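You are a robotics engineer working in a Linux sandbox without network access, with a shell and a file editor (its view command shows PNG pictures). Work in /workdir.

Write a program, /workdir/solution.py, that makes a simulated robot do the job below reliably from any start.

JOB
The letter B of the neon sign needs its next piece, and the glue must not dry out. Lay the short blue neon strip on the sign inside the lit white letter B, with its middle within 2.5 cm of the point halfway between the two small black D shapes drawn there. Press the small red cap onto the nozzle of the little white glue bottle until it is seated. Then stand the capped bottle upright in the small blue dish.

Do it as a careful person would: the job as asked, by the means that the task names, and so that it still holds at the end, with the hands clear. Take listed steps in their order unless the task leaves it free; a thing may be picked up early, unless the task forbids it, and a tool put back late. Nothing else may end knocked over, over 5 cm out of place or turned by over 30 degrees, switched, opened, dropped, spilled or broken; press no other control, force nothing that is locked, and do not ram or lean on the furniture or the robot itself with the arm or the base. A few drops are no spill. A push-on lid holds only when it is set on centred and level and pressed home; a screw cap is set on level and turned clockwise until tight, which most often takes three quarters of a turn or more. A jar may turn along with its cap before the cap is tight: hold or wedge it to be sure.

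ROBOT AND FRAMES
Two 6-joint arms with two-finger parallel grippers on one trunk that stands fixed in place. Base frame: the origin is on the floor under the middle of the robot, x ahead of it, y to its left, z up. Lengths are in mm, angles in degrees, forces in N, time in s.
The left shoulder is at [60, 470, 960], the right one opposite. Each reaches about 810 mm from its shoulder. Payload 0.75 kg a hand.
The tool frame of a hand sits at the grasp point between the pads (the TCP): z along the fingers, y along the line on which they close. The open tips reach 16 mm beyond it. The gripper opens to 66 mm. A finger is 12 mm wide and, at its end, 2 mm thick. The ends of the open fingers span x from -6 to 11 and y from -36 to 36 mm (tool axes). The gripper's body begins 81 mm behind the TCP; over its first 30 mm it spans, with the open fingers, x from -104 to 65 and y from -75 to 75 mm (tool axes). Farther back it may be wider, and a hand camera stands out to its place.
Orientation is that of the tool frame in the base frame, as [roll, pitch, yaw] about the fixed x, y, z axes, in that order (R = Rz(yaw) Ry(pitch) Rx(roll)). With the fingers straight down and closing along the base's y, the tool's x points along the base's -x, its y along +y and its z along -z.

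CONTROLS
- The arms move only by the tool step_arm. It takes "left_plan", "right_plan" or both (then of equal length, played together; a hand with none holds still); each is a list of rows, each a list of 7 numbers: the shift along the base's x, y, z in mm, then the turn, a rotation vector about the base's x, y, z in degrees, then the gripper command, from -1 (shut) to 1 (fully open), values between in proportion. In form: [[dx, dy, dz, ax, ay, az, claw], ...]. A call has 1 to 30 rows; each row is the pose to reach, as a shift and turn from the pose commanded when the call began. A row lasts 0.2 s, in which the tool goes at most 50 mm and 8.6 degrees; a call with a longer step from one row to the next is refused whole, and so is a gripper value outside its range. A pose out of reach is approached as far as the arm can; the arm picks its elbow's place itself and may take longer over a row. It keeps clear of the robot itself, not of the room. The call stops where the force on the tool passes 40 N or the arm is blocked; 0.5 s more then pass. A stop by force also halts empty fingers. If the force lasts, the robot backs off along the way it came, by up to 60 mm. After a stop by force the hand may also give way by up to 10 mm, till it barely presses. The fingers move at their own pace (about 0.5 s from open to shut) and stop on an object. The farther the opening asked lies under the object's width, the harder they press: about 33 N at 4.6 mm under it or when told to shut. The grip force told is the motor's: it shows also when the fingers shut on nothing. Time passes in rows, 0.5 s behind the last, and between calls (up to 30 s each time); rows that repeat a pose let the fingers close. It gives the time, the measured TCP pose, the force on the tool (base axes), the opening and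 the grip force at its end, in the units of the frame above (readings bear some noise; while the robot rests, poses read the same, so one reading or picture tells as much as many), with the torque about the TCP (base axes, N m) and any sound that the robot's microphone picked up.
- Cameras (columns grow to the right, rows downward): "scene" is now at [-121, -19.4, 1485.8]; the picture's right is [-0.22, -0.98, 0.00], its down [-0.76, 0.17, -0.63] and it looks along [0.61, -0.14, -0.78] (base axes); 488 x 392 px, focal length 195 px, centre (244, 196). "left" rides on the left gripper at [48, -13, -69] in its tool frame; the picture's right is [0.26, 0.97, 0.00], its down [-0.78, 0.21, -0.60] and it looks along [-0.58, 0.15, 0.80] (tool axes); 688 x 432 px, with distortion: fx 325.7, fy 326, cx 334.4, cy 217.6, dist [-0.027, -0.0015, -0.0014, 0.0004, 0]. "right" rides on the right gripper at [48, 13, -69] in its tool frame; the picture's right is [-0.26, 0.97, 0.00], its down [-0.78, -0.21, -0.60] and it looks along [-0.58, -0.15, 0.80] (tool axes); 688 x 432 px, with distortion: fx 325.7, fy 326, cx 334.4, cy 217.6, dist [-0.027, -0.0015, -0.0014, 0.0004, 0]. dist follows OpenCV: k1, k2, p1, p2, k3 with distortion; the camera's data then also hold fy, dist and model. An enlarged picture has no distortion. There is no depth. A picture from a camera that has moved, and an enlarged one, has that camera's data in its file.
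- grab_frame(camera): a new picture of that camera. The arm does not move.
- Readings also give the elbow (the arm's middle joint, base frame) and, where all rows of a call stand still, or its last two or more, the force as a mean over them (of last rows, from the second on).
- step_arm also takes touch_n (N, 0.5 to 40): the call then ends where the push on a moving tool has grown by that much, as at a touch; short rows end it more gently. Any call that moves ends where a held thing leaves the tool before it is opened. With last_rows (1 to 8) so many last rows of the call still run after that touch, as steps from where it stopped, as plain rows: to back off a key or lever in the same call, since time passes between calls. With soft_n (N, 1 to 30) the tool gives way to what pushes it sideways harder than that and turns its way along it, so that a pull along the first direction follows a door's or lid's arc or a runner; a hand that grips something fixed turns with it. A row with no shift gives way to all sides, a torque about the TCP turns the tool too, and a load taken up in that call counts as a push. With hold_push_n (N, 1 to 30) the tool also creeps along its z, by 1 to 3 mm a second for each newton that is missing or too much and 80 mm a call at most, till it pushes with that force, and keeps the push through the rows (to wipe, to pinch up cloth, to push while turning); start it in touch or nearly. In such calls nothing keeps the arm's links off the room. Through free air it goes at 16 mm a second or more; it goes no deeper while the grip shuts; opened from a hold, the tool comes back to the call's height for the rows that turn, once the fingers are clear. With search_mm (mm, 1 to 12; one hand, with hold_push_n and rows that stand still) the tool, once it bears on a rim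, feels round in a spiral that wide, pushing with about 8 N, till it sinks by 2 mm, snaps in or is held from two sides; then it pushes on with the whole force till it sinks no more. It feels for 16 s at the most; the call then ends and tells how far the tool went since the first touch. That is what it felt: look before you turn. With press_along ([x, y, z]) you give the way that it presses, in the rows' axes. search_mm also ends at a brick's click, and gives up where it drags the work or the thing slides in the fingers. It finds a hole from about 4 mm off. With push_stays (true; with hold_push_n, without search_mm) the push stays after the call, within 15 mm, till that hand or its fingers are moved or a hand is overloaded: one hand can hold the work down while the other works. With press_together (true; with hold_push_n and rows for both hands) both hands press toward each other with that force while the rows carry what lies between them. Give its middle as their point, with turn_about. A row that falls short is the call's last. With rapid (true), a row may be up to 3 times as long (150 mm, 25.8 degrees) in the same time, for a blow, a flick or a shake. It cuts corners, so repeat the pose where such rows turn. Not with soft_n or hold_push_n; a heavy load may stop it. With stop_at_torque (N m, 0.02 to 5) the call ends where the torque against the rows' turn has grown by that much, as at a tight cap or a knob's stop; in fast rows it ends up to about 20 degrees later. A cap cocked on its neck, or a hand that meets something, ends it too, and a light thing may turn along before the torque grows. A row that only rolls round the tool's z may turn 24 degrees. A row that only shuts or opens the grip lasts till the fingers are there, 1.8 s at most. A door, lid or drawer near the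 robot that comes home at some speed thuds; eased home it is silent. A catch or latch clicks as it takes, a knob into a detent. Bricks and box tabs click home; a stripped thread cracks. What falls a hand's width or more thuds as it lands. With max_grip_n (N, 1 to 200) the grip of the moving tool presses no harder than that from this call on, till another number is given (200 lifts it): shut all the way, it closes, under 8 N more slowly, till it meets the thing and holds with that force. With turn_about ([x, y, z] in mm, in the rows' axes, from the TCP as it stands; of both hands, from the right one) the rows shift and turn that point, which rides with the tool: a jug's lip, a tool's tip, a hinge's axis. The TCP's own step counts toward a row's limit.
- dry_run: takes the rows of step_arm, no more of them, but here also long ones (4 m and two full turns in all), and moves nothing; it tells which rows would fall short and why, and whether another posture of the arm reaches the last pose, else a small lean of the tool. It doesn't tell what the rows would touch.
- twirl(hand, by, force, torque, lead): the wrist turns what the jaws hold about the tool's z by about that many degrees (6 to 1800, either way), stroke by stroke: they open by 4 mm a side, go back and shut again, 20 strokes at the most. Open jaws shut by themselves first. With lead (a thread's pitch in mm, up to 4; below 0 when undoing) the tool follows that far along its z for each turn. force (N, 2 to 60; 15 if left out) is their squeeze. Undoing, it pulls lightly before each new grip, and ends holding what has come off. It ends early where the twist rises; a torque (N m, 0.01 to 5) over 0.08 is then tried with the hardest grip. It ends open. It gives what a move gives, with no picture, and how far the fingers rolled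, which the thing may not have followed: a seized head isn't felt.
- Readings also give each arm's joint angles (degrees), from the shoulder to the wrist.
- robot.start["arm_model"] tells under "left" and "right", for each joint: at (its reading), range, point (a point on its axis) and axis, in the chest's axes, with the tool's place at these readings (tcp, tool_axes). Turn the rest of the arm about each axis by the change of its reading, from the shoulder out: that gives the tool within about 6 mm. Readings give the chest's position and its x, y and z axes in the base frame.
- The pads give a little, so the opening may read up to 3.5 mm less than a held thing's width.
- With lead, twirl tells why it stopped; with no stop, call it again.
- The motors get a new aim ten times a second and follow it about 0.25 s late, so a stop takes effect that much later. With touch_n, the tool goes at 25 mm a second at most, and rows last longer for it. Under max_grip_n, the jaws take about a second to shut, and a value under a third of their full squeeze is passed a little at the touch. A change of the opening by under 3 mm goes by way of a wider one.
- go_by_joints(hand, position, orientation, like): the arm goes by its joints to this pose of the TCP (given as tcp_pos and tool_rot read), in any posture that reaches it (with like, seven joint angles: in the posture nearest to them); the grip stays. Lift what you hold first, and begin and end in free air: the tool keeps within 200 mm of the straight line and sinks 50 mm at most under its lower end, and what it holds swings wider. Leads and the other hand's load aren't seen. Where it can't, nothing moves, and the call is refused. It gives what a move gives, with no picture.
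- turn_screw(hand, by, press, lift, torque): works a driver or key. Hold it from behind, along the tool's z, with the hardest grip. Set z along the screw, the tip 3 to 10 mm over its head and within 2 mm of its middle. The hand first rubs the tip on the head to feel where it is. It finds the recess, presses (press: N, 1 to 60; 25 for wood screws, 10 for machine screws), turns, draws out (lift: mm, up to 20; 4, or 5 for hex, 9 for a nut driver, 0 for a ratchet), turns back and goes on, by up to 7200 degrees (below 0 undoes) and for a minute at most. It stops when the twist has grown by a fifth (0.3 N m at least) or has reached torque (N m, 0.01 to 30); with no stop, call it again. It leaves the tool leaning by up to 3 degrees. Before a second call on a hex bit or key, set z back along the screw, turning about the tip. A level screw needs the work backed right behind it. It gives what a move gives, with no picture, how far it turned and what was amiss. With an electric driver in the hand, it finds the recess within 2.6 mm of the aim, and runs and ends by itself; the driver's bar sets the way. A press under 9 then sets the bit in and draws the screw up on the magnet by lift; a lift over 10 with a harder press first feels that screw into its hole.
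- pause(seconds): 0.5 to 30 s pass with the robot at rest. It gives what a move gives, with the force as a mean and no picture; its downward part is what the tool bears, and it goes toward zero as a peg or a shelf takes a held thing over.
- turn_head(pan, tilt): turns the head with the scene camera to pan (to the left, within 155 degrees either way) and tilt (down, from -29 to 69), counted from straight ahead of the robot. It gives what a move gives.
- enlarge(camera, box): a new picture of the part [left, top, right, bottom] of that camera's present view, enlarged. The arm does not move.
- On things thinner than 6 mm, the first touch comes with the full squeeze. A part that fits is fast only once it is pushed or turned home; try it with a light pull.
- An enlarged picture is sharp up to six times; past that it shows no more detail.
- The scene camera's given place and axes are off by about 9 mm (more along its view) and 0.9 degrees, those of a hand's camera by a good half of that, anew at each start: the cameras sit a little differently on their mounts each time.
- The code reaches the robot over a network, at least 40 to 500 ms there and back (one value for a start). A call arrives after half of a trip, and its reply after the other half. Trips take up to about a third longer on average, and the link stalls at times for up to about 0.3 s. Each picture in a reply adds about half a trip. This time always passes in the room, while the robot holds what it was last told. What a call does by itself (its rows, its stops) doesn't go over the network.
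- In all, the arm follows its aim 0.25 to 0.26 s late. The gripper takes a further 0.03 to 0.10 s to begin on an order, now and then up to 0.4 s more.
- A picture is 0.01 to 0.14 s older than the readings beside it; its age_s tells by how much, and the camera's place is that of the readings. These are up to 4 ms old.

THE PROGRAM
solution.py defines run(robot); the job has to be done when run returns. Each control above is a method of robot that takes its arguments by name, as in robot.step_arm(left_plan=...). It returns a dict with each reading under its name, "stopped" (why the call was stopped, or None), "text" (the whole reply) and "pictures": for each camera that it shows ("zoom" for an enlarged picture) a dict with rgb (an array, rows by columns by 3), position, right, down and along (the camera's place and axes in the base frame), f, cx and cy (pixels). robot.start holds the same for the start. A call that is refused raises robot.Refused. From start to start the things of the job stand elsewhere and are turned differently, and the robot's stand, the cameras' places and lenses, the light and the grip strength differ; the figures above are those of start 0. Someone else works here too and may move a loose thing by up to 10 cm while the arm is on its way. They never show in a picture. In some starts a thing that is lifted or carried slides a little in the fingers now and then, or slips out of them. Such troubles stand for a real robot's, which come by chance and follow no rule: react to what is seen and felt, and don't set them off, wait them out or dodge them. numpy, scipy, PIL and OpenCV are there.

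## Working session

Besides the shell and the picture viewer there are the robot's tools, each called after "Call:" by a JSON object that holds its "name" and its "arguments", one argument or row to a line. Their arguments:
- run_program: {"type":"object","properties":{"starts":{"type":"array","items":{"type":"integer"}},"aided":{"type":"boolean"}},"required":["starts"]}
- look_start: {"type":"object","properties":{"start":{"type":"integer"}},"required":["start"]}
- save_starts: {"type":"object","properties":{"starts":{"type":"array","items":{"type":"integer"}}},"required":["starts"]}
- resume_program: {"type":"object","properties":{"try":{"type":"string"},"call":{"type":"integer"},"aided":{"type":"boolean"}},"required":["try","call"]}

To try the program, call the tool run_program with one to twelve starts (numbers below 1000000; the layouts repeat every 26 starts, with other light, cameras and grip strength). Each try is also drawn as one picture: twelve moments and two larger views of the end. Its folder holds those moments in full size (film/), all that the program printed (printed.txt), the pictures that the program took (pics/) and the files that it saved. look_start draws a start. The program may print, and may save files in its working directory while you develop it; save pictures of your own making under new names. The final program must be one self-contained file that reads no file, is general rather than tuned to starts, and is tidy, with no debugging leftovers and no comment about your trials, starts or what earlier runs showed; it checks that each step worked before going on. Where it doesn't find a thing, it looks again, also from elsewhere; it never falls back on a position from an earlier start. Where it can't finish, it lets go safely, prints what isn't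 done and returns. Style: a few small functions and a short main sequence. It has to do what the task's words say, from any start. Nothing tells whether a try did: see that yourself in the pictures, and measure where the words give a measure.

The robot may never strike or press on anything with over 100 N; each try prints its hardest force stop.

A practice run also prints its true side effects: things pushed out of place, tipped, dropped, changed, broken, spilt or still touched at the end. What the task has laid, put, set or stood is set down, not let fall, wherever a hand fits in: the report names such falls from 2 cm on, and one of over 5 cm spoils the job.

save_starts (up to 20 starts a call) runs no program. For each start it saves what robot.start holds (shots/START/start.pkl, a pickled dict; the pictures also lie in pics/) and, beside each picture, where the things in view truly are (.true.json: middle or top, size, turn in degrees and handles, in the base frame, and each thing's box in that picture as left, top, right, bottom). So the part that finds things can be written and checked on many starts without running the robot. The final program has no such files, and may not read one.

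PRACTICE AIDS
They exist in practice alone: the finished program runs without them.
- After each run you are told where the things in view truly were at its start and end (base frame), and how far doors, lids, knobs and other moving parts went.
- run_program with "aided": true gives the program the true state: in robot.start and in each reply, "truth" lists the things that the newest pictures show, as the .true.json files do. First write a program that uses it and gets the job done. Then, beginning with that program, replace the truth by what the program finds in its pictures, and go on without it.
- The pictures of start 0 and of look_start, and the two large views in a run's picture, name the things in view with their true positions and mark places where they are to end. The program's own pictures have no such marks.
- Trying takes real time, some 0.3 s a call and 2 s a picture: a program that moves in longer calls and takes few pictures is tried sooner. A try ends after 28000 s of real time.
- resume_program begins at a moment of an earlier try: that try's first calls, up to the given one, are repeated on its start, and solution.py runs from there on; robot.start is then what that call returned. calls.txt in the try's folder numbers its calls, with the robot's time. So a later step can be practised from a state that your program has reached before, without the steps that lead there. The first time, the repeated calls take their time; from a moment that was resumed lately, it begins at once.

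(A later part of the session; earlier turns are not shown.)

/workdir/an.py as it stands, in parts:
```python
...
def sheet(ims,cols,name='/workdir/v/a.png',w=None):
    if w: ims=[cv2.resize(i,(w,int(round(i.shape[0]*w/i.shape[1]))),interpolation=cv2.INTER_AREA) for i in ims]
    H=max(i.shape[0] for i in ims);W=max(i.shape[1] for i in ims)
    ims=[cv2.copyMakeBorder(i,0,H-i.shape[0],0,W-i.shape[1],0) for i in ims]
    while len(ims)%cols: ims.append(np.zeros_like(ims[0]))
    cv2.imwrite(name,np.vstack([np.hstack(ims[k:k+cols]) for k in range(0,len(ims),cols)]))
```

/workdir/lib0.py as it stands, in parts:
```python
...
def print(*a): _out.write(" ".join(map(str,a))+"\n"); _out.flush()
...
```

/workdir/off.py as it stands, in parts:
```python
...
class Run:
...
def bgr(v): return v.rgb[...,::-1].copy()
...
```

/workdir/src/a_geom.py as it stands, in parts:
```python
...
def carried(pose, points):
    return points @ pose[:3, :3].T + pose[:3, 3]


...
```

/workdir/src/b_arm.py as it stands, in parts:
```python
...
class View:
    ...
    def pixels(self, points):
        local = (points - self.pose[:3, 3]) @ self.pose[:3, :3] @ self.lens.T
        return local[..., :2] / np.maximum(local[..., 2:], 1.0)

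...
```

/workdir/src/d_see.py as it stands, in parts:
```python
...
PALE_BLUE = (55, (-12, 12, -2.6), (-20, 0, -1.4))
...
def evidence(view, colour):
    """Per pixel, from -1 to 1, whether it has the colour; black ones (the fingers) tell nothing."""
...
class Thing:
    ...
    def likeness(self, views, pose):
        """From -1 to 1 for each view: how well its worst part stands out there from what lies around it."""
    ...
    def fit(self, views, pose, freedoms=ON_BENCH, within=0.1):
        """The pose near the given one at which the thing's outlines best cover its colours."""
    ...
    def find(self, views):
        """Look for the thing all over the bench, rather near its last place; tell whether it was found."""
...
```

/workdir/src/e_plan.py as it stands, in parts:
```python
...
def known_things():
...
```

```bash
cd /workdir && cat src/e_plan.py src/f_shop.py
```

```text
# ---------------------------------------------------------------- planning

def hand_balls(arm, opening):
    """Balls (x, y, z, radius) in the tool frame: those of the fingers, and those of the rest of the hand."""
    fingers = [(2.5, side * (opening / 2 + out), z, radius) for side in (-1, 1)
               for out, z, radius in ((0, 11, 5), (2, -4, 8), (5, -22, 11), (8, -42, 14), (11, -64, 17))]
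    camera = [(50, y - 13 * arm.sign, -82, 24) for y in (-10, 10)]
    rail = [(0, y, -96, 22) for y in (-56, -28, 0, 28, 56)]
    rest = [(-80, 0, -116, 28), (-40, 0, -116, 25), (0, 0, -135, 38), (0, 0, -195, 42)]
    return np.array(fingers), np.array(camera + rail + rest)


def all_balls(arm):
    """The hand's balls, and points of what it holds."""
    load = [] if arm.load is None else [np.insert(carried(arm.held, arm.load.shape()[::3]), 3, 2, axis=1)]
    return np.vstack([*hand_balls(arm, arm.opening), *load])


def room_for(balls, poses, posts, floor):
    """For each tool pose, the least gap between the balls and the floor or any post."""
    centres = np.einsum("nij,bj->nbi", poses[:, :3, :3], balls[:, :3]) + poses[:, None, :3, 3]
    gaps = [centres[..., 2] - floor]
    for x, y, radius, top in posts:
        aside = np.linalg.norm(centres[..., :2] - [x, y], axis=-1) - radius
        gaps.append(np.hypot(np.maximum(aside, 0), np.maximum(centres[..., 2] - top, 0)))
    return (np.min(gaps, axis=0) - balls[:, 3]).min(1)


def strain(arm, poses, opening, posts):
    """How awkward each tool pose is; infinite where it is out of reach or the hand has no room."""
    fingers, body = hand_balls(arm, opening)
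    finger_room, room = room_for(fingers, poses, posts, BENCH - 8), room_for(body, poses, posts, BENCH + 15)
    finger_room = np.where(finger_room < 0, -1, room_for(fingers, poses, posts, 0))
    reach = arm.reach(poses)
    slack, across = arm.length - np.linalg.norm(reach, axis=1), unit(np.cross(UP, reach))
    wants = ((slack, 65, 25), (slack, 35, 8), (room, 17, 6), (finger_room, 10, 4))
    cost = (sum((np.maximum(wanted - have, 0) / scale) ** 2 for have, wanted, scale in wants) + 3 * (1 + poses[:, 2, 2])
            + 4 * np.sum(across * poses[:, :3, 2], 1) ** 2 + 2 * (1 - np.sum(across * poses[:, :3, 1], 1)))
    return np.where((slack > 12) & (room > 3) & (finger_room > 0), cost, np.inf)


def grasp_at(point, tool_point, pitch, heading=0):
    """The tool's pose in a thing's frame, with a point of the tool on a point of the thing."""
    return pose_of(point - leaning(heading, pitch) @ tool_point, leaning(heading, pitch))


def strip_grasps(strip):
    """Ways to hold the strip: the turn that the closing fingers give it, the grasp and a cost."""
    return [(twist, grasp_at(turn(heading * UP) @ [-back, 0, 0], [8.5, 0, 16], pitch, heading), (twist / 9) ** 2 + (back / 12) ** 2)
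            for twist in range(-20, 21, 5) for heading in (0, 180) for pitch in range(0, 46, 3) for back in (3, 9, 15)]


def round_grasps(thing, grasp):
    """Ways to hold a round thing; `grasp` gives the grasp for a pitch against its axis."""
    if thing.stands():
        return [(twist, grasp(pitch), 0) for twist in range(0, 360, 10) for pitch in range(0, 46, 3)]
    return [(twist, grasp(sign * pitch), 0) for twist in (0, 180) for sign in (-1, 1) for pitch in range(42, 115, 4)]


def cap_grasps(cap):
    """The pads hold only on the cap's short, straight skirt."""
    if cap.stands():
        return round_grasps(cap, lambda pitch: grasp_at(3 * np.sin(np.radians(pitch)) * UP, [5.5, 0, 16], pitch))
    return round_grasps(cap, lambda pitch: grasp_at(4 * UP, [2.5, 0, 11], pitch))


def bottle_grasps(bottle):
    return round_grasps(bottle, lambda pitch: grasp_at(27 * UP, [2.5, 0, 6], pitch))


def any_way_round(pose):
    """Goals for a round thing, each with its cost."""
    return [(pose @ spun(yaw), 0) for yaw in range(0, 360, 10)]


def best_goal(arm, thing, grasp, goals, posts):
    """The cost and the pose of the goal at which a grasp is the least strain."""
    poses, costs = map(np.array, zip(*goals))
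    costs = costs + strain(arm, poses @ grasp, thing.width + PLAY, posts)
    return costs.min(), poses[costs.argmin()]


def best_grasp(arms, thing, goals, pick_posts, place_posts):
    """The arm, twist and grasp that move a thing to one of its goals with the least strain, or None."""
    grasps, moves = thing.grasps(thing), []
    picks = np.array([thing.pose @ spun(twist) @ grasp for twist, grasp, _ in grasps])
    for arm in arms:
        costs = strain(arm, picks, thing.width + 2 * PLAY, pick_posts) + [cost for _, _, cost in grasps]
        for i in np.argsort(costs)[:min(200, np.isfinite(costs).sum())]:
            cost, goal = best_goal(arm, thing, grasps[i][1], goals, place_posts)
            moves.append((costs[i] + cost, arm, i, goal))
    for cost, arm, i, goal in sorted(moves, key=lambda move: move[0]):
        twist, grasp, _ = grasps[i]
        if np.isfinite(cost) and arm.solve(picks[i]) is not None and arm.solve(goal @ grasp) is not None:
            DEBUG('move', thing.name, arm.side, 'cost', cost, 'twist', twist, 'pitch', np.degrees(np.arccos(-grasp[2, 2])), 'slack', *[arm.length - np.linalg.norm(arm.reach(p)) for p in (picks[i], goal @ grasp)], arm.solve(picks[i]).round(), arm.solve(goal @ grasp).round())
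            return arm, twist, grasp
    return None


def viewpoint(arm, point, side, distance, posts):
    """A tool pose from which the camera sees a point past the fingers and what they hold."""
    heading = bearing(point - arm.shoulder)
    aim, swing = ([-12, 0, 0], 15) if arm.load is None else ([5, side * 70, 0], 0)
    choices = [(leaning(heading + side * swing, pitch, side * swing), distance + more, more / 20 + abs(pitch - 25) / 8)
               for pitch in range(10, 51, 5) for more in (0, 20, 40, 70, 110)]
    poses = np.array([pose_of(point - axes @ (aim + away * UP), axes) for axes, away, _ in choices])
    cramped = room_for(all_balls(arm), poses, posts, BENCH + 15) < 25
    costs = strain(arm, poses, OPEN, posts) + [cost for _, _, cost in choices] + 50 * cramped
    return poses[costs.argmin()] if np.isfinite(costs.min()) else arm.drawn_in(shifted(poses[-6], 30 * UP))


# ---------------------------------------------------------------- the things of the job

SEATED = 50.5                                           # height of the seated cap's rim on the bottle
CAP_SHAPE = lathe((8.6, 0), (8.6, 8), (5.5, 32.6))
BODY_SHAPE = lathe((15.5, 0), (15.5, 39), (13, 44.5))
NOZZLE_SHAPE = lathe((6.0, 55.7), (1.1, 80))


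def known_things():
    section = [(-3.1, 6.5), (-3.1, 9), (-1.6, 11), (1.6, 11), (3.1, 9), (3.1, 6.5)]
    bow = [[[x, y - 3.3 * (x / 37) ** 2, z] for y, z in section] for x in (-37, -12, 12, 37)]
    tray = np.vstack([[x, y, 0] + lathe((7, 0), (10, 13.5)) for x in (-35, 35) for y in (-25, 25)])
    return (Thing("neon strip", [(np.vstack(bow[i:i + 2]), PALE_BLUE) for i in range(3)], radius=40, height=11,
                  level=12, lengths=(45, 100), widths=(3, 20), least=0.25, width=6, squeeze=15, grasps=strip_grasps,
                  rests=[shifted(spun(yaw), 4 * UP) for yaw in (0, 180)]),
            Thing("cap", [(CAP_SHAPE, RED)], radius=10, height=33, level=8, lengths=(12, 55), widths=(10, 35),
                  least=0.42, width=19, squeeze=22, grasps=cap_grasps, rests=[np.eye(4), *on_its_side(16, 7.5, 98)]),
            Thing("glue bottle", [(BODY_SHAPE, LAVENDER), (NOZZLE_SHAPE, TAN)], radius=16, height=83, level=18,
                  lengths=(20, 90), widths=(18, 60), least=0.2, width=31, squeeze=18, grasps=bottle_grasps,
                  rests=[np.eye(4), *on_its_side(25, 15.5, 90)]),
            Thing("dish", [(tray, DEEP_BLUE)], radius=52, height=14, level=10, lengths=(60, 125), widths=(40, 100), least=0.3),
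            Thing("tape roll", [(lathe((41, 0), (41, 20)), TAN)], radius=42, height=46, level=5, lengths=(60, 150),
                  widths=(50, 110), least=0.1))


# ---------------------------------------------------------------- handling

class Shop:
    """The two arms and what is known of the things on the bench."""

    def __init__(self, robot):
        self.arms = [Arm(robot, side) for side in ("left", "right")]
        self.strip, self.cap, self.bottle, self.dish, self.tape = self.things = known_things()
        self.things = list(self.things)
        self.letter = None
        self.busy = None            # the arm that is over the bench
        self.origin = None          # where its load was taken from

    def posts(self, *apart):
        apart += tuple(arm.load for arm in self.arms)
        return [thing.post() for thing in self.things if not thing.lost and thing not in apart]

    def travel(self, arm, goal):
        """Go to a pose in free air, over whatever is in the way."""
        if self.busy is not arm:
            self.park()
        self.busy, start = arm, arm.pose()
        for level in BENCH + np.arange(40, 250, 15):
            first, last = (arm.drawn_in(shifted(end, max(0, level - end[2, 3]) * UP)) for end in (start, goal))
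            path = [arm.forward(angles) for angles in np.linspace(arm.joints_for(first), arm.joints_for(last), 20)]
            if room_for(all_balls(arm), np.array(path), self.posts(), BENCH + 15).min() > 12:
                break
        if first[2, 3] > start[2, 3] + 3:
            arm.glide(first)
        arm.swing(last, pace=24 if arm.load is None else 10)
        if last[2, 3] > goal[2, 3] + 3:
            arm.glide(arm.drawn_in(goal))

    def park(self):
        if self.busy is not None:
            self.travel(self.busy, rest_pose(self.busy))
            self.busy = None

    def survey(self):
        """Pictures of the whole bench, from both hands."""
        views = []
        for arm in self.arms:
            for pose in survey_poses(arm):
                self.travel(arm, pose)
                views.append(arm.look())
        return views

    def get_ready(self):
        """Calibrate the arms and find everything."""
        for arm in self.arms:
            arm.swing(rest_pose(arm))
        views = self.survey()
        calibrate(self.arms, views)
        for arm in self.arms:
            arm.tint = tint_of([view for view in views if view.arm is arm])
        for thing in self.things:
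            thing.find(views)
        self.letter = find_letter(views)
        DEBUG('found', [(t.name, None if t.pose is None else t.pose[:3, 3]) for t in self.things], self.letter[:3, 3])

    def search(self, thing):
        """Find a thing again: around its last place, then all over the bench."""
        thing.lost, views = True, []
        if thing.pose is not None:
            middle = thing.middle()
            arm = self.busy or min(self.arms, key=lambda arm: np.linalg.norm(arm.shoulder - middle))
            for nearer, side in ((0, -1), (0, 1), (90, 1), (90, -1)):
                point = middle - nearer * unit((middle - arm.shoulder) * [1, 1, 0])
                self.travel(arm, viewpoint(arm, point, side, 170, self.posts()))
                views.append(arm.look())
        if not (views and thing.find(views) or thing.find(views + self.survey())):
            raise Trouble(f"the {thing.name} cannot be found")

    def measure(self, thing, arm):
        """Look closely at a thing from two sides; tell whether it is there."""
        views = []
        for side in (-1, 1):
            self.travel(arm, viewpoint(arm, thing.middle(), side, 65 + max(thing.radius, thing.height / 2), self.posts()))
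            views.append(arm.look(thing.points()))
        pose = thing.fit(views, thing.pose)
        DEBUG('measure', thing.name, arm.side, pose[:3, 3], 'shift', gap(thing.pose, pose), thing.likeness(views, pose), TRUE(thing, pose))
        if thing.likeness(views, pose).mean() < thing.least:
            return False
        thing.pose, thing.views = pose, views
        return True

    def locate(self, thing, arm):
        """Measure a thing, or search for it and begin the step again if it has gone elsewhere."""
        if not self.measure(thing, arm):
            self.search(thing)
            raise Setback(f"the {thing.name} does not stay where it was seen")

    def confirm(self, thing, arm):
        """A last look from where the hand is; tell whether the thing is still in place."""
        view = arm.look(thing.points())
        pose = thing.fit([view], thing.pose, np.eye(6)[:2])
        DEBUG('confirm', thing.name, 'shift', gap(thing.pose, pose)[:2], thing.likeness([view], pose), TRUE(thing, pose))
        if thing.likeness([view], pose)[0] < thing.least / 2 or np.linalg.norm(gap(thing.pose, pose)) > 3 + thing.radius / 10:
            return False
        thing.pose = thing.fit([*thing.views, view], thing.pose)
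        return True

    def take(self, thing, goals, target=None):
        """Pick a thing up so that it can reach one of the goals, which may depend on a target thing."""
        concerned = [each for each in (target, thing) if each is not None]
        for each in concerned:
            if each.lost:
                self.search(each)
        arm, _, _ = self.choose(self.arms, thing, goals, target)
        for each in concerned:
            self.locate(each, arm)
        _, twist, grasp = self.choose([arm], thing, goals, target)
        arm.opening = thing.width + 2 * PLAY
        self.travel(arm, shifted(thing.pose @ spun(twist) @ grasp, (20 + thing.height / 2) * UP))
        heading = thing.pose[:3, :3]
        if not self.confirm(thing, arm):
            raise Setback(f"the {thing.name} does not stay where it was seen")
        if thing is not self.strip and thing.stands():
            thing.pose = pose_of(thing.pose[:3, 3], heading)
        self.origin = thing.pose @ spun(twist)
        arm.come_down(self.origin @ grasp, (15, 6))
        left = arm.touch_down(self.origin @ grasp)
        DEBUG('down', gap(self.origin @ grasp, arm.pose()))
        if left > 8:
            raise Setback(f"the fingers are stopped above the {thing.name}")
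        arm.grip(0, max_grip_n=thing.squeeze)
        DEBUG('gripped', gap(self.origin @ grasp, arm.pose()), arm.reading('width'), arm.reading('grip_force'))
        if not -3.5 < arm.reading("width") - thing.width < 6:
            arm.grip(thing.width + 2 * PLAY)
            raise Setback(f"the fingers missed the {thing.name}")
        arm.load, arm.held = thing, np.linalg.inv(arm.pose()) @ self.origin
        arm.held[1, 3] -= carried(arm.held, grasp[:3, 3])[1]
        return arm

    def choose(self, arms, thing, goals, target):
        under = [each for each in self.things if each is target and not each.lost
                 and np.linalg.norm(each.middle()[:2] - thing.middle()[:2]) < each.radius]
        move = best_grasp(arms, thing, goals(), self.posts(thing, *under), self.posts(thing, target))
        if move is None:
            raise Trouble(f"there is no way to move the {thing.name}")
        return move

    def feel_load(self, arm):
        """See whether the load has slid in the fingers."""
        thing, view = arm.load, arm.look(arm.load.points())
        axes = view.tool[:3, :3]
        slides = np.array([[*axes[:, 0], 0, 0, 0], [*axes[:, 2], 0, 0, 0], [0, 0, 0, *axes[:, 1] * 2]])
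        before = view.tool @ arm.held
        after = thing.fit([view], before, slides)
        DEBUG('in hand', thing.name, gap(arm.held, np.linalg.inv(view.tool) @ after), thing.likeness([view], before), thing.likeness([view], after), TRUE(thing, before), TRUE(thing, after))
        if thing.likeness([view], after)[0] > max(thing.least, thing.likeness([view], before)[0] + 0.15):
            arm.held = np.linalg.inv(view.tool) @ after

    def bring_over(self, arm, goals, height, target=None):
        """Carry the load to some height over a goal; gives the tool pose that puts it on the goal."""
        def tool_pose():
            grasp = np.linalg.inv(arm.held)
            cost, goal = best_goal(arm, arm.load, grasp, goals(), self.posts(target))
            if not np.isfinite(cost):
                raise Setback(f"the {arm.load.name} cannot be brought to its place")
            return goal @ grasp

        for _ in range(3):
            self.travel(arm, shifted(tool_pose(), height * UP))
            if target is None or self.confirm(target, arm):
                self.feel_load(arm)
                return tool_pose()
            if not self.measure(target, arm):
                self.search(target)
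                self.locate(target, arm)
        raise Setback(f"the {target.name} does not stay where it was seen")

    def release(self, arm):
        thing, arm.load = arm.load, None
        arm.ease()
        arm.grip(thing.width + 1.6 * PLAY)
        arm.glide(shifted(arm.pose(), min(25, thing.height) * UP), pace=5)

    def put_down(self, arm, pose):
        arm.come_down(pose, (15, 6))
        left = arm.touch_down(pose)
        DEBUG('set', gap(pose, arm.pose()))
        self.release(arm)

    def let_go(self):
        """Put back what is held."""
        for arm in self.arms:
            if arm.load is not None:
                pose = self.origin @ np.linalg.inv(arm.held)
                self.travel(arm, shifted(pose, 30 * UP))
                self.put_down(arm, pose)
```

```bash
cd /workdir && cat src/g_job.py dev.py dev.sh mk.sh off.py
```

```text
# ---------------------------------------------------------------- the job

def lay_strip(shop):
    strip, letter = shop.strip, shop.letter

    def goals():
        return [(letter @ spun(yaw), 6 * np.sin(np.radians(yaw)) ** 2) for yaw in range(0, 360, 5)]

    arm = shop.take(strip, goals)
    shop.put_down(arm, shop.bring_over(arm, goals, 25))
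    shop.locate(strip, arm)
    miss = strip.pose[:3, 3] - letter[:3, 3]
    DEBUG('strip miss', miss)
    if np.linalg.norm(miss[:2]) > 15 or miss[2] > 8:
        raise Setback("the strip does not lie in its place")


def press_home(arm, pose):
    """Lower the cap over the nozzle and press until it snaps; gives its height over the seat."""
    arm.come_down(pose, (41, 34, 27, 19, 12, 6))
    DEBUG('on nozzle', gap(pose, arm.pose()))
    arm.heard = ""
    arm.glide(pose, pace=2, free=False)
    for _ in range(7):
        DEBUG('press', gap(pose, arm.pose()), arm.reading('ft_force'), arm.heard)
        if "snap" in arm.heard or arm.pose()[2, 3] < pose[2, 3] - 6 or not arm.push_down(pose, 3):
            break
    return arm.pose()[2, 3] - pose[2, 3]


def cap_bottle(shop):
    cap, bottle = shop.cap, shop.bottle

    def goals():
        return any_way_round(shifted(bottle.pose, SEATED * UP))

    arm = shop.take(cap, goals, bottle)
    height = press_home(arm, shop.bring_over(arm, goals, 52, bottle))
    snapped = "snap" in arm.heard
    if not snapped and not -6 < height < 10:
        arm.ease()
        raise Setback("the cap missed the nozzle")
    shop.release(arm)
    shop.locate(cap, arm)
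    miss = cap.pose[:3, 3] - bottle.pose[:3, 3] - SEATED * UP
    DEBUG('cap miss', miss, snapped)
    if np.linalg.norm(miss[:2]) > 12 or abs(miss[2]) > (5 if snapped else 2):
        raise Setback("the cap is not seated")
    shop.things.remove(cap)
    bottle.parts[1] = (CAP_SHAPE + SEATED * UP, RED)
    bottle.pose = shifted(bottle.pose, miss * [1, 1, 0])


def stand_bottle(shop):
    bottle, dish = shop.bottle, shop.dish
    if shop.cap in shop.things:
        raise Trouble("the bottle has no cap on")

    def goals():
        return any_way_round(pose_of(dish.pose[:3, 3] + 4 * UP, np.eye(3)))

    arm = shop.take(bottle, goals, dish)
    shop.put_down(arm, shop.bring_over(arm, goals, 32, dish))
    shop.locate(bottle, arm)
    miss = carried(np.linalg.inv(dish.pose), bottle.pose[:3, 3])
    DEBUG('bottle miss', miss)
    if not bottle.stands() or np.any(np.abs(miss) > [20, 12, 10]):
        raise Setback("the bottle does not stand in the dish")


def persist(step, shop):
    for tries_left in range(7, -1, -1):
        try:
            shop.let_go()
            return step(shop)
        except Setback as setback:
            DEBUG('SETBACK', setback)
            if not tries_left:
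                raise


def run(robot):
    shop = Shop(robot)
    shop.get_ready()
    for step in (lay_strip, cap_bottle, stand_bottle):
        try:
            persist(step, shop)
        except Trouble as trouble:
            DEBUG('TROUBLE', trouble)
            print(f"Not done: {step.__name__.replace('_', ' ')}: {trouble}")
    shop.let_go()
    shop.park()
#!/bin/bash
cd /workdir; ./mk.sh a_geom.py b_arm.py c_cal.py d_see.py e_plan.py f_shop.py g_job.py "$@" dev.py
#!/bin/bash
# mk.sh parts... -> solution.py
cd /workdir/src; cat "$@" > ../solution.py; python3 -m py_compile ../solution.py
"""offline access to a dev run"""
import pickle,sys,os,glob,time,types
def source(parts):
    return ''.join(open('/workdir/src/'+p).read() for p in parts)
PARTS=sorted(os.path.basename(p) for p in glob.glob('/workdir/src/[a-m]_*.py'))
exec(source(PARTS))
from an import sheet
np.set_printoptions(suppress=True,linewidth=200,precision=2)
class Run:
    def __init__(s,run):
        s.D=pickle.load(open(f'/workdir/runs/{run}/log.pkl','rb')); s.log=s.D['log']; s.moves=s.D['moves']; s.name=run
        rb=types.SimpleNamespace(start=s.log[0][2])
        s.arms={h:Arm(rb,h) for h in ('left','right')}
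        for h,a in s.arms.items(): a.errors=s.D['errors'][h]
        s.T={}
        for _,_,r in s.log[::-1]:
            for t in r.get('truth',[]): s.T[t['name']]=t
        s.views=[]
        for v in s.D['views']:
            if s.log[v['n']][0] not in ('grab_frame','enlarge') or any(w.n==v['n'] for w in s.views): continue
            a=s.arms[v['side']]; p=dict(list(s.log[v['n']][2]['pictures'].values())[0]); p['rgb']=cv2.imdecode(p['png'],1)[...,::-1]
            a.reply=[r for _,_,r in s.log[:v['n']+1] if 'left_tcp_pos' in r][-1]
            w=View(p,a); w.n=v['n']; w.width=v['width']; w.truth={t['name']:t for t in s.log[v['n']][2].get('truth',[])}; s.views.append(w)
        for a in s.arms.values():
            V=[v for v in s.views[:20] if v.arm is a]
            if V: a.tint=tint_of(V)
VERB=[0]
def DEBUG(*a):
    if VERB[0]: print('   ',*[np.round(x,2) if isinstance(x,(float,np.floating)) else x for x in a])
RUNS=['012_start1','012_start4','012_start8','012_start20','012_start22','012_start21','012_start15','012_start18','006_start0','006_start3']
def bgr(v): return v.rgb[...,::-1].copy()
def ortho(views, box, z, res=1.0):
    x0,x1,y0,y1=box
    X,Y=np.meshgrid(np.arange(x1,x0,-res),np.arange(y1,y0,-res),indexing='ij'); P=np.stack([X,Y,0*X+z],-1); out=[]
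    for v in views:
        u=v.pixels(P).astype(np.float32); im=cv2.remap(v.rgb.astype(np.float32),u[...,0],u[...,1],cv2.INTER_LINEAR,borderValue=(np.nan,)*3)
        out.append(im)
    return np.array(out)cat: dev.py: No such file or directory
```

```bash
cd /workdir && cat src/dev.py; ls src runs/013_start0 runs/013_start0/pics | head -150; cat tfind.py
```

```text
# ======== DEV ========
import pickle, time as _time, traceback
np.set_printoptions(suppress=True, linewidth=200, precision=2)
_out = open("out.txt", "w")
LOG = []
def say(*a):
    _out.write(" ".join(str(np.round(x, 2)) if isinstance(x, (float, np.floating)) else str(x) for x in a) + "\n"); _out.flush()
class Proxy:
    def __init__(s, robot):
        s._r = robot; s.start = robot.start; s.Refused = robot.Refused; s.T = {}; s.n = 0; s.t = 0
        s._log('start', {}, robot.start)
    def _log(s, name, kw, r):
        for t in r.get('truth', []): s.T[t['name']] = t
        s.t = r.get('time', s.t)
        r2 = dict(r)
        if r.get('pictures'):
            r2['pictures'] = {c: {**{k: v for k, v in p.items() if k != 'rgb'}, 'png': cv2.imencode('.png', p['rgb'][..., ::-1])[1]} for c, p in r['pictures'].items()}
        LOG.append((name, kw, r2))
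        for k in ('left', 'right'):
            if k + '_plan' in kw and np.linalg.norm(r[k + '_ft_force']) > 33: say('   FORCE', s.n, r[k + '_ft_force'])
        if r.get('stopped'): say('   STOPPED', s.n, r['stopped'])
        for k in r:
            if 'sound' in k or 'heard' in k or 'micro' in k: say('   SOUND', s.n, k, r[k])
    def __getattr__(s, name):
        f = getattr(s._r, name)
        def call(**kw):
            r = f(**kw); s.n += 1; s._log(name, kw, r); return r
        return call
VIEWS = []
_vi = View.__init__
def _vinit(self, picture, arm):
    _vi(self, picture, arm); self.n = len(LOG) - 1
    VIEWS.append(dict(n=self.n, side=arm.side, angles=self.angles, width=arm.reading('width'), opening=arm.opening))
View.__init__ = _vinit
ARMS = []
_ai = Arm.__init__
def _ainit(self, *a):
    _ai(self, *a); ARMS.append(self)
Arm.__init__ = _ainit
MOVES = []
_fo = Arm.follow
def _follow(self, path, free=True):
    q0 = self.angles(); res = _fo(self, path, free)
    MOVES.append(dict(n=len(LOG) - 1, side=self.side, q0=q0, path=np.array(path), q1=self.angles(), lead=self.aim - self.read_angles(), err=gap(self.forward(path[-1]), self.pose())))
    return res
Arm.follow = _follow
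_main = run
def run(robot):
    global PROXY
    p = PROXY = Proxy(robot)
    try: _main(p)
    except Exception: say(traceback.format_exc()); print(traceback.format_exc()[-600:])
    finally: pickle.dump(dict(log=LOG, views=VIEWS, moves=MOVES, errors={a.side: a.errors for a in ARMS}), open('log.pkl', 'wb'))
def resumed(robot, run, n):
    D = pickle.load(open(f'/workdir/runs/{run}/log.pkl', 'rb')); arms = []
    for s in ('left', 'right'):
        a = Arm(robot, s); a.errors = D['errors'][s]
        m = [m for m in D['moves'] if m['side'] == s and m['n'] <= n][-1]
        a.aim = m['q1'] - a.errors[:6] + m['lead']; a.lead = m['lead']; a.opening = max(a.reading('width'), 0); arms.append(a)
    return arms
def st(arm, tag, P=None):
    say(tag, arm.robot.n, arm.pose()[:3, 3], '' if P is None else gap(P, arm.pose()), 'F', arm.reading('ft_force'), 'w', arm.reading('width'), arm.reading('grip_force'))
def DEBUG(*a):
    if a[0] in ('D',) or a[0] in NAMES and a[4] < 0: return
    say(f'{PROXY.n:3d} {PROXY.t:4.0f}s', *a)
NAMES = {'neon strip': 'blue neon piece', 'cap': 'glue cap', 'glue bottle': 'glue bottle', 'dish': 'dish for end caps', 'tape roll': 'nearly used up roll of clear tape'}
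def TRUE(thing, pose):
    t = PROXY.T.get(NAMES[thing.name])
    if t is None: return ''
    c = np.array(t.get('centre') or t['top']); h = {'neon strip': 6, 'cap': 16.3, 'glue bottle': 40, 'dish': 4}[thing.name]
    return f"vs true {np.round(carried(pose, UP * h) - c, 1)} tilt {t.get('tilt')}/{np.degrees(np.arccos(min(1, pose[2, 2]))):.0f}"
runs/013_start0:
calls.txt
film
film.png
log.pkl
out.txt
pics
printed.txt
solution.py

runs/013_start0/pics:
000_left.json
000_left.png
000_right.json
000_right.png
000_scene.json
000_scene.png
005_left.json
005_left.png
008_left.json
008_left.png
011_left.json
011_left.png
013_left.json
013_left.png
016_left.json
016_left.png
018_left.json
018_left.png
021_left.json
021_left.png
023_left.json
023_left.png
026_left.json
026_left.png
028_left.json
028_left.png
032_right.json
032_right.png
035_right.json
035_right.png
038_right.json
038_right.png
040_right.json
040_right.png
043_right.json
043_right.png
045_right.json
045_right.png
048_right.json
048_right.png
050_right.json
050_right.png
053_right.json
053_right.png
055_right.json
055_right.png
058_zoom.json
058_zoom.png
060_zoom.json
060_zoom.png
064_zoom.json
064_zoom.png
066_zoom.json
066_zoom.png
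069_zoom.json
069_zoom.png
073_zoom.json
073_zoom.png
075_zoom.json
075_zoom.png
078_zoom.json
078_zoom.png
081_zoom.json
081_zoom.png
084_zoom.json
084_zoom.png
086_zoom.json
086_zoom.png
090_zoom.json
090_zoom.png
092_zoom.json
092_zoom.png
095_zoom.json
095_zoom.png
098_zoom.json
098_zoom.png
101_zoom.json
101_zoom.png
103_zoom.json
103_zoom.png
107_zoom.json
107_zoom.png
109_zoom.json
109_zoom.png
111_zoom.json
111_zoom.png
115_zoom.json
115_zoom.png
117_zoom.json
117_zoom.png
119_zoom.json
119_zoom.png
123_zoom.json
123_zoom.png
126_zoom.json
126_zoom.png
129_zoom.json
129_zoom.png
132_zoom.json
132_zoom.png
134_zoom.json
134_zoom.png
138_zoom.json
138_zoom.png
146_zoom.json
146_zoom.png
147_zoom.json
147_zoom.png
163_zoom.json
163_zoom.png
165_zoom.json
165_zoom.png
168_zoom.json
168_zoom.png
170_zoom.json
170_zoom.png
172_zoom.json
172_zoom.png
175_zoom.json
175_zoom.png
178_zoom.json
178_zoom.png
187_zoom.json
187_zoom.png
189_zoom.json
189_zoom.png
191_zoom.json
191_zoom.png
193_zoom.json
193_zoom.png
196_zoom.json
196_zoom.png
198_zoom.json
198_zoom.png
200_zoom.json
200_zoom.png
202_zoom.json
202_zoom.png
205_zoom.json
from off import *
import off
NAMES=['blue neon piece','glue cap','glue bottle','dish for end caps','nearly used up roll of clear tape']
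for run in (sys.argv[1:] or RUNS):
    r=Run(run); V=r.views[:20]; out=run; t0=time.time()
    for th,n in zip(known_things(),NAMES):
        c=np.array(r.T[n].get('centre') or r.T[n]['top']); C=[]
        off.DEBUG=lambda *a:C.append(a)
        ok=th.find(V); good=max([k[4] for k in C if np.linalg.norm(k[2][:2]-c[:2])<15 and k[3]>.8],default=-1); bad=max([k[4] for k in C if not(np.linalg.norm(k[2][:2]-c[:2])<15 and k[3]>.8)],default=-1)
        out+=f" | {th.name[:4]} {len(C)} {good:.2f}/{bad:.2f} "
        if ok: out+=f"{np.r_[th.pose[:2,3]-c[:2],th.pose[2,3]].round().astype(int)}"
    print(out,round(time.time()-t0))
```

```bash
cd /workdir && cat an.py | head -40; cat > t.py <<'E'
from off import *
r=Run('013_start0')
V={v.n:v for v in r.views}
print(sorted(V))
ims=[]
things=known_things()
for n in (45,47,50,156,338,119,148,120,339):
    if n in V:
        v=V[n]; im=bgr(v); cv2.putText(im,str(n),(10,30),0,1,(0,255,255),2); ims.append(im)
sheet(ims,3)
E
python3 t.py
```

```text
import pickle,cv2,numpy as np
def load(run):
    L=pickle.load(open(f'/workdir/runs/{run}/log.pkl','rb'))
    out=[]
    for tag,r in L:
        if 'cam' in r:
            p=list(r['pictures'].values())[0]; p=dict(p); p['bgr']=cv2.imdecode(p['png'],1); p['rgb']=p['bgr'][...,::-1].copy(); p['tag']=tag; p['cam']=r['cam']; p['state']=r['state']; p['truth']=r.get('truth'); p['reply']=r
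            out.append(p)
    return L,out
def sheet(ims,cols,name='/workdir/v/a.png',w=None):
    if w: ims=[cv2.resize(i,(w,int(round(i.shape[0]*w/i.shape[1]))),interpolation=cv2.INTER_AREA) for i in ims]
    H=max(i.shape[0] for i in ims);W=max(i.shape[1] for i in ims)
    ims=[cv2.copyMakeBorder(i,0,H-i.shape[0],0,W-i.shape[1],0) for i in ims]
    while len(ims)%cols: ims.append(np.zeros_like(ims[0]))
    cv2.imwrite(name,np.vstack([np.hstack(ims[k:k+cols]) for k in range(0,len(ims),cols)]))
[4, 6, 8, 10, 12, 14, 16, 18, 20, 22, 25, 27, 29, 31, 33, 35, 37, 39, 41, 43, 45, 47, 50, 52, 54, 57, 59, 61, 64, 66, 68, 71, 73, 75, 78, 80, 82, 85, 87, 89, 92, 94, 96, 99, 102, 104, 107, 109, 112, 119, 120, 135, 137, 139, 141, 143, 145, 148, 156, 158, 160, 162, 164, 166, 168, 170, 172, 186, 188, 190, 192, 195, 203, 205, 207, 209, 211, 213, 215, 217, 219, 231, 233, 235, 237, 240, 247, 249, 251, 253, 255, 257, 259, 261, 263, 277, 279, 281, 283, 286, 293, 295, 297, 299, 301, 303, 305, 307, 309, 321, 323, 325, 327, 330, 338, 339, 348, 350]
```

View /workdir/v/a.png

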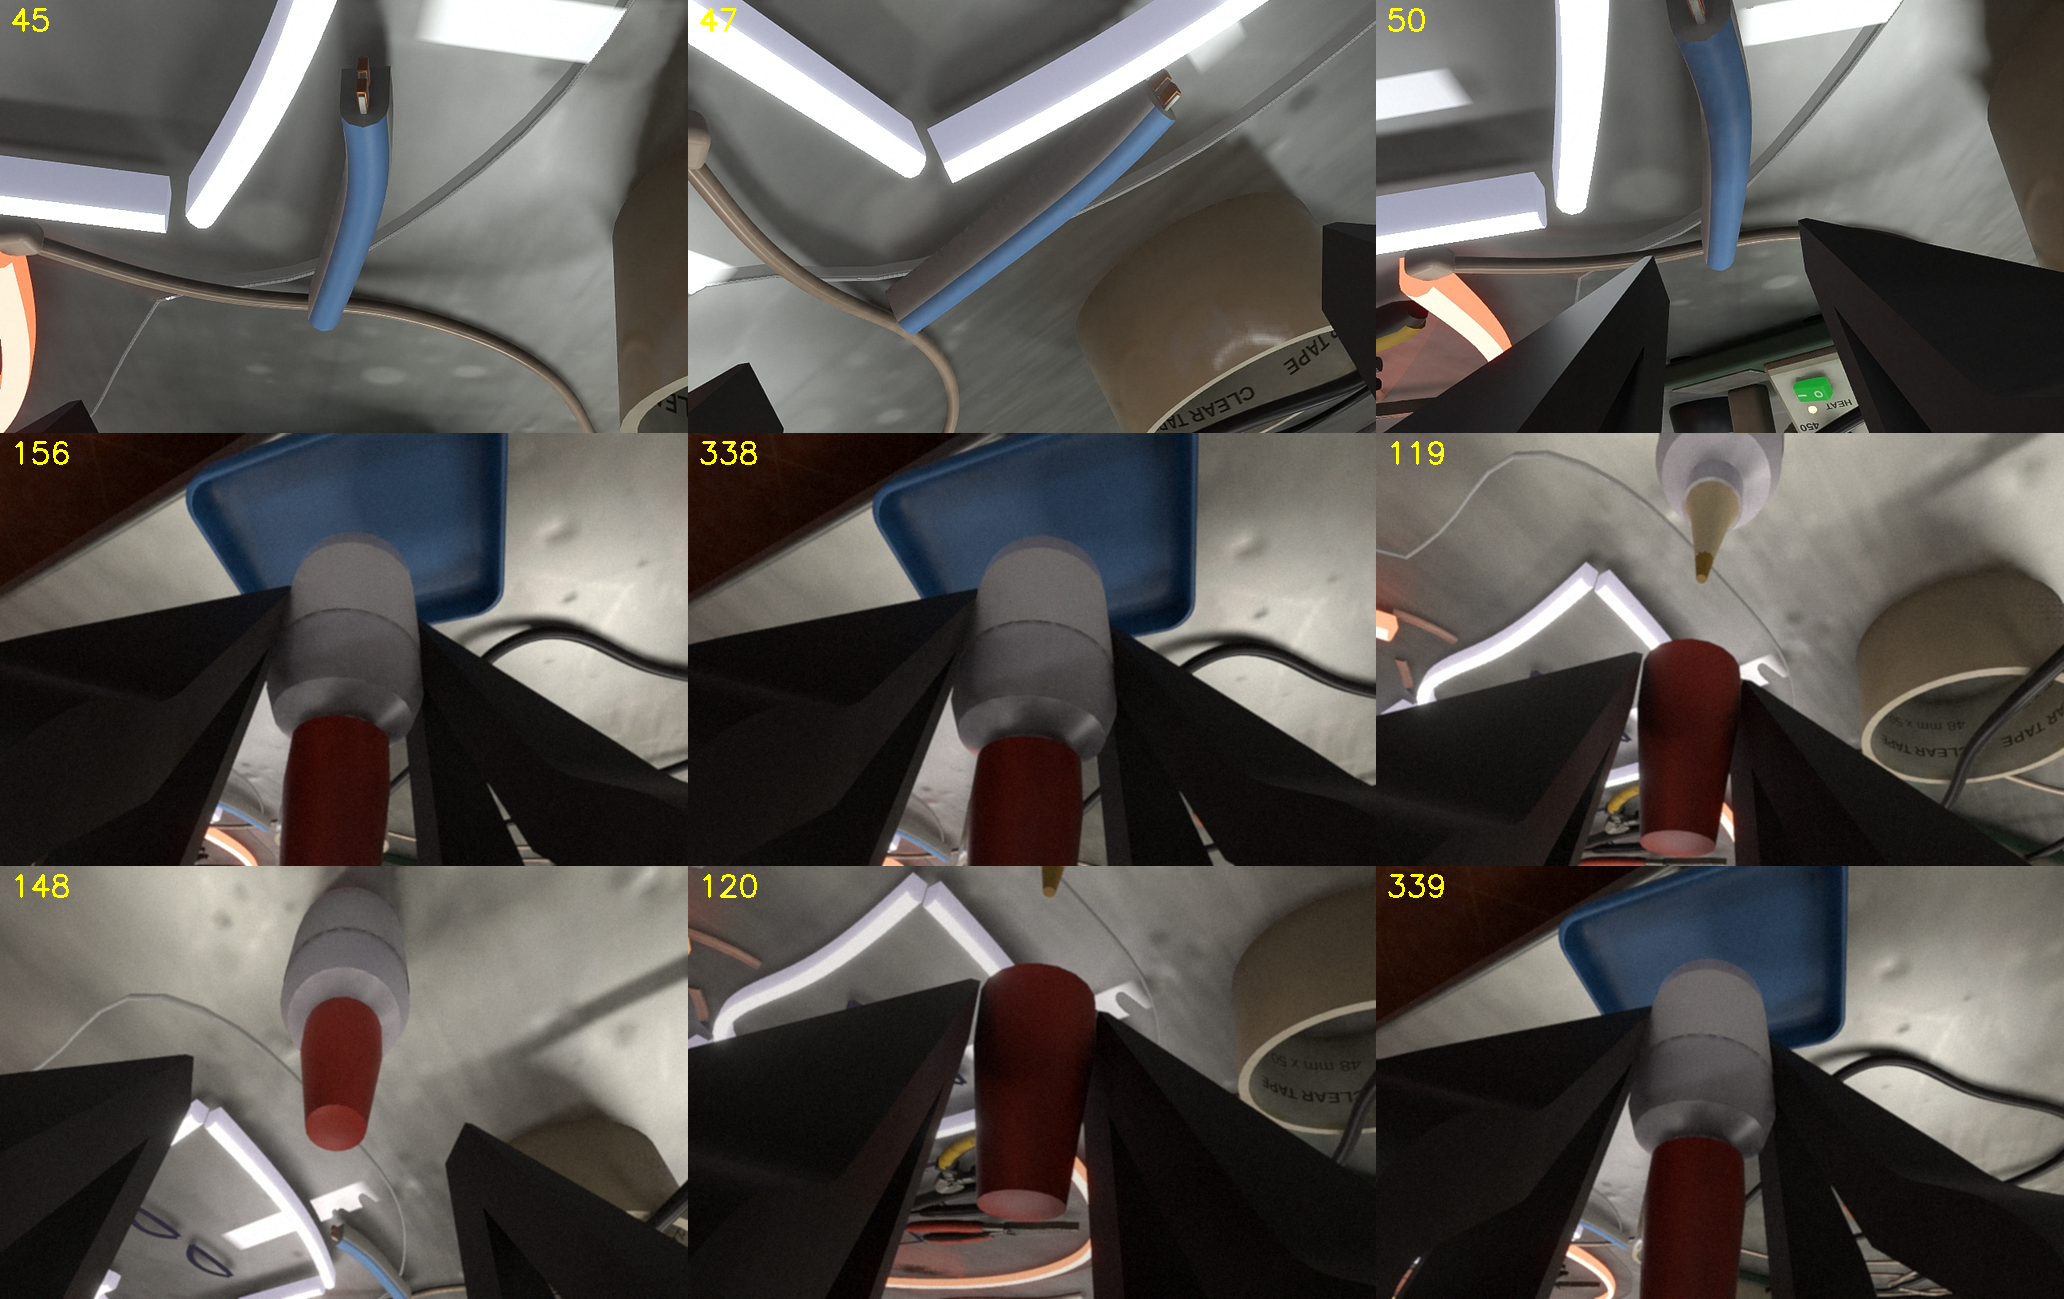

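```bash
cd /workdir && cat >> off.py <<'E'
def draw(v,thing,pose,im=None,col=(0,255,255)):
    im=bgr(v) if im is None else im
    for pts,_ in thing.parts:
        h=cv2.convexHull(np.clip(v.pixels(carried(pose,pts)),-2000,3000).astype(np.float32))
        cv2.polylines(im,[np.int32(h*16)],True,col,1,cv2.LINE_AA,4)
    return im
def evid(v,colour):
    e=evidence(v,colour); return cv2.cvtColor(np.uint8(127+127*e),cv2.COLOR_GRAY2BGR)
E
cat > t.py <<'E'
from off import *
r=Run('013_start0')
V={v.n:v for v in r.views}
strip,cap,bottle,dish,tape=known_things()
print(r.T['blue neon piece'])
strip.find(r.views[:20]); p=strip.fit([V[45],V[47]],strip.pose); print(p)
q=strip.fit([V[50]],p,np.eye(6)[:2]); print(q)
p3=strip.fit([V[45],V[47],V[50]],p); print(p3, strip.likeness([V[45],V[47],V[50]],p3))
ims=[]
for n in (45,47,50):
    ims.append(draw(V[n],strip,q,draw(V[n],strip,p),(0,0,255)))
for n in (45,47,50):
    ims.append(draw(V[n],strip,p3,evid(V[n],PALE_BLUE)))
sheet(ims,3)
E
python3 t.py
```

```text
{'name': 'blue neon piece', 'centre': [578.0, -20.0, 860.0], 'size': [79.0, 11.0, 12.0], 'yaw': 0.0, 'tilt': 0, 'foot_top_z': [854.0, 865.0]}
[[  1.     0.03   0.   579.64]
 [ -0.03   1.     0.   -25.33]
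 [  0.     0.     1.   854.97]
 [  0.     0.     0.     1.  ]]
[[  1.     0.03   0.   572.52]
 [ -0.03   1.     0.   -25.07]
 [  0.     0.     1.   854.97]
 [  0.     0.     0.     1.  ]]
[[  1.     0.03   0.   578.88]
 [ -0.03   1.     0.   -25.31]
 [  0.     0.     1.   855.09]
 [  0.     0.     0.     1.  ]] [0.65 0.39 0.61]
```

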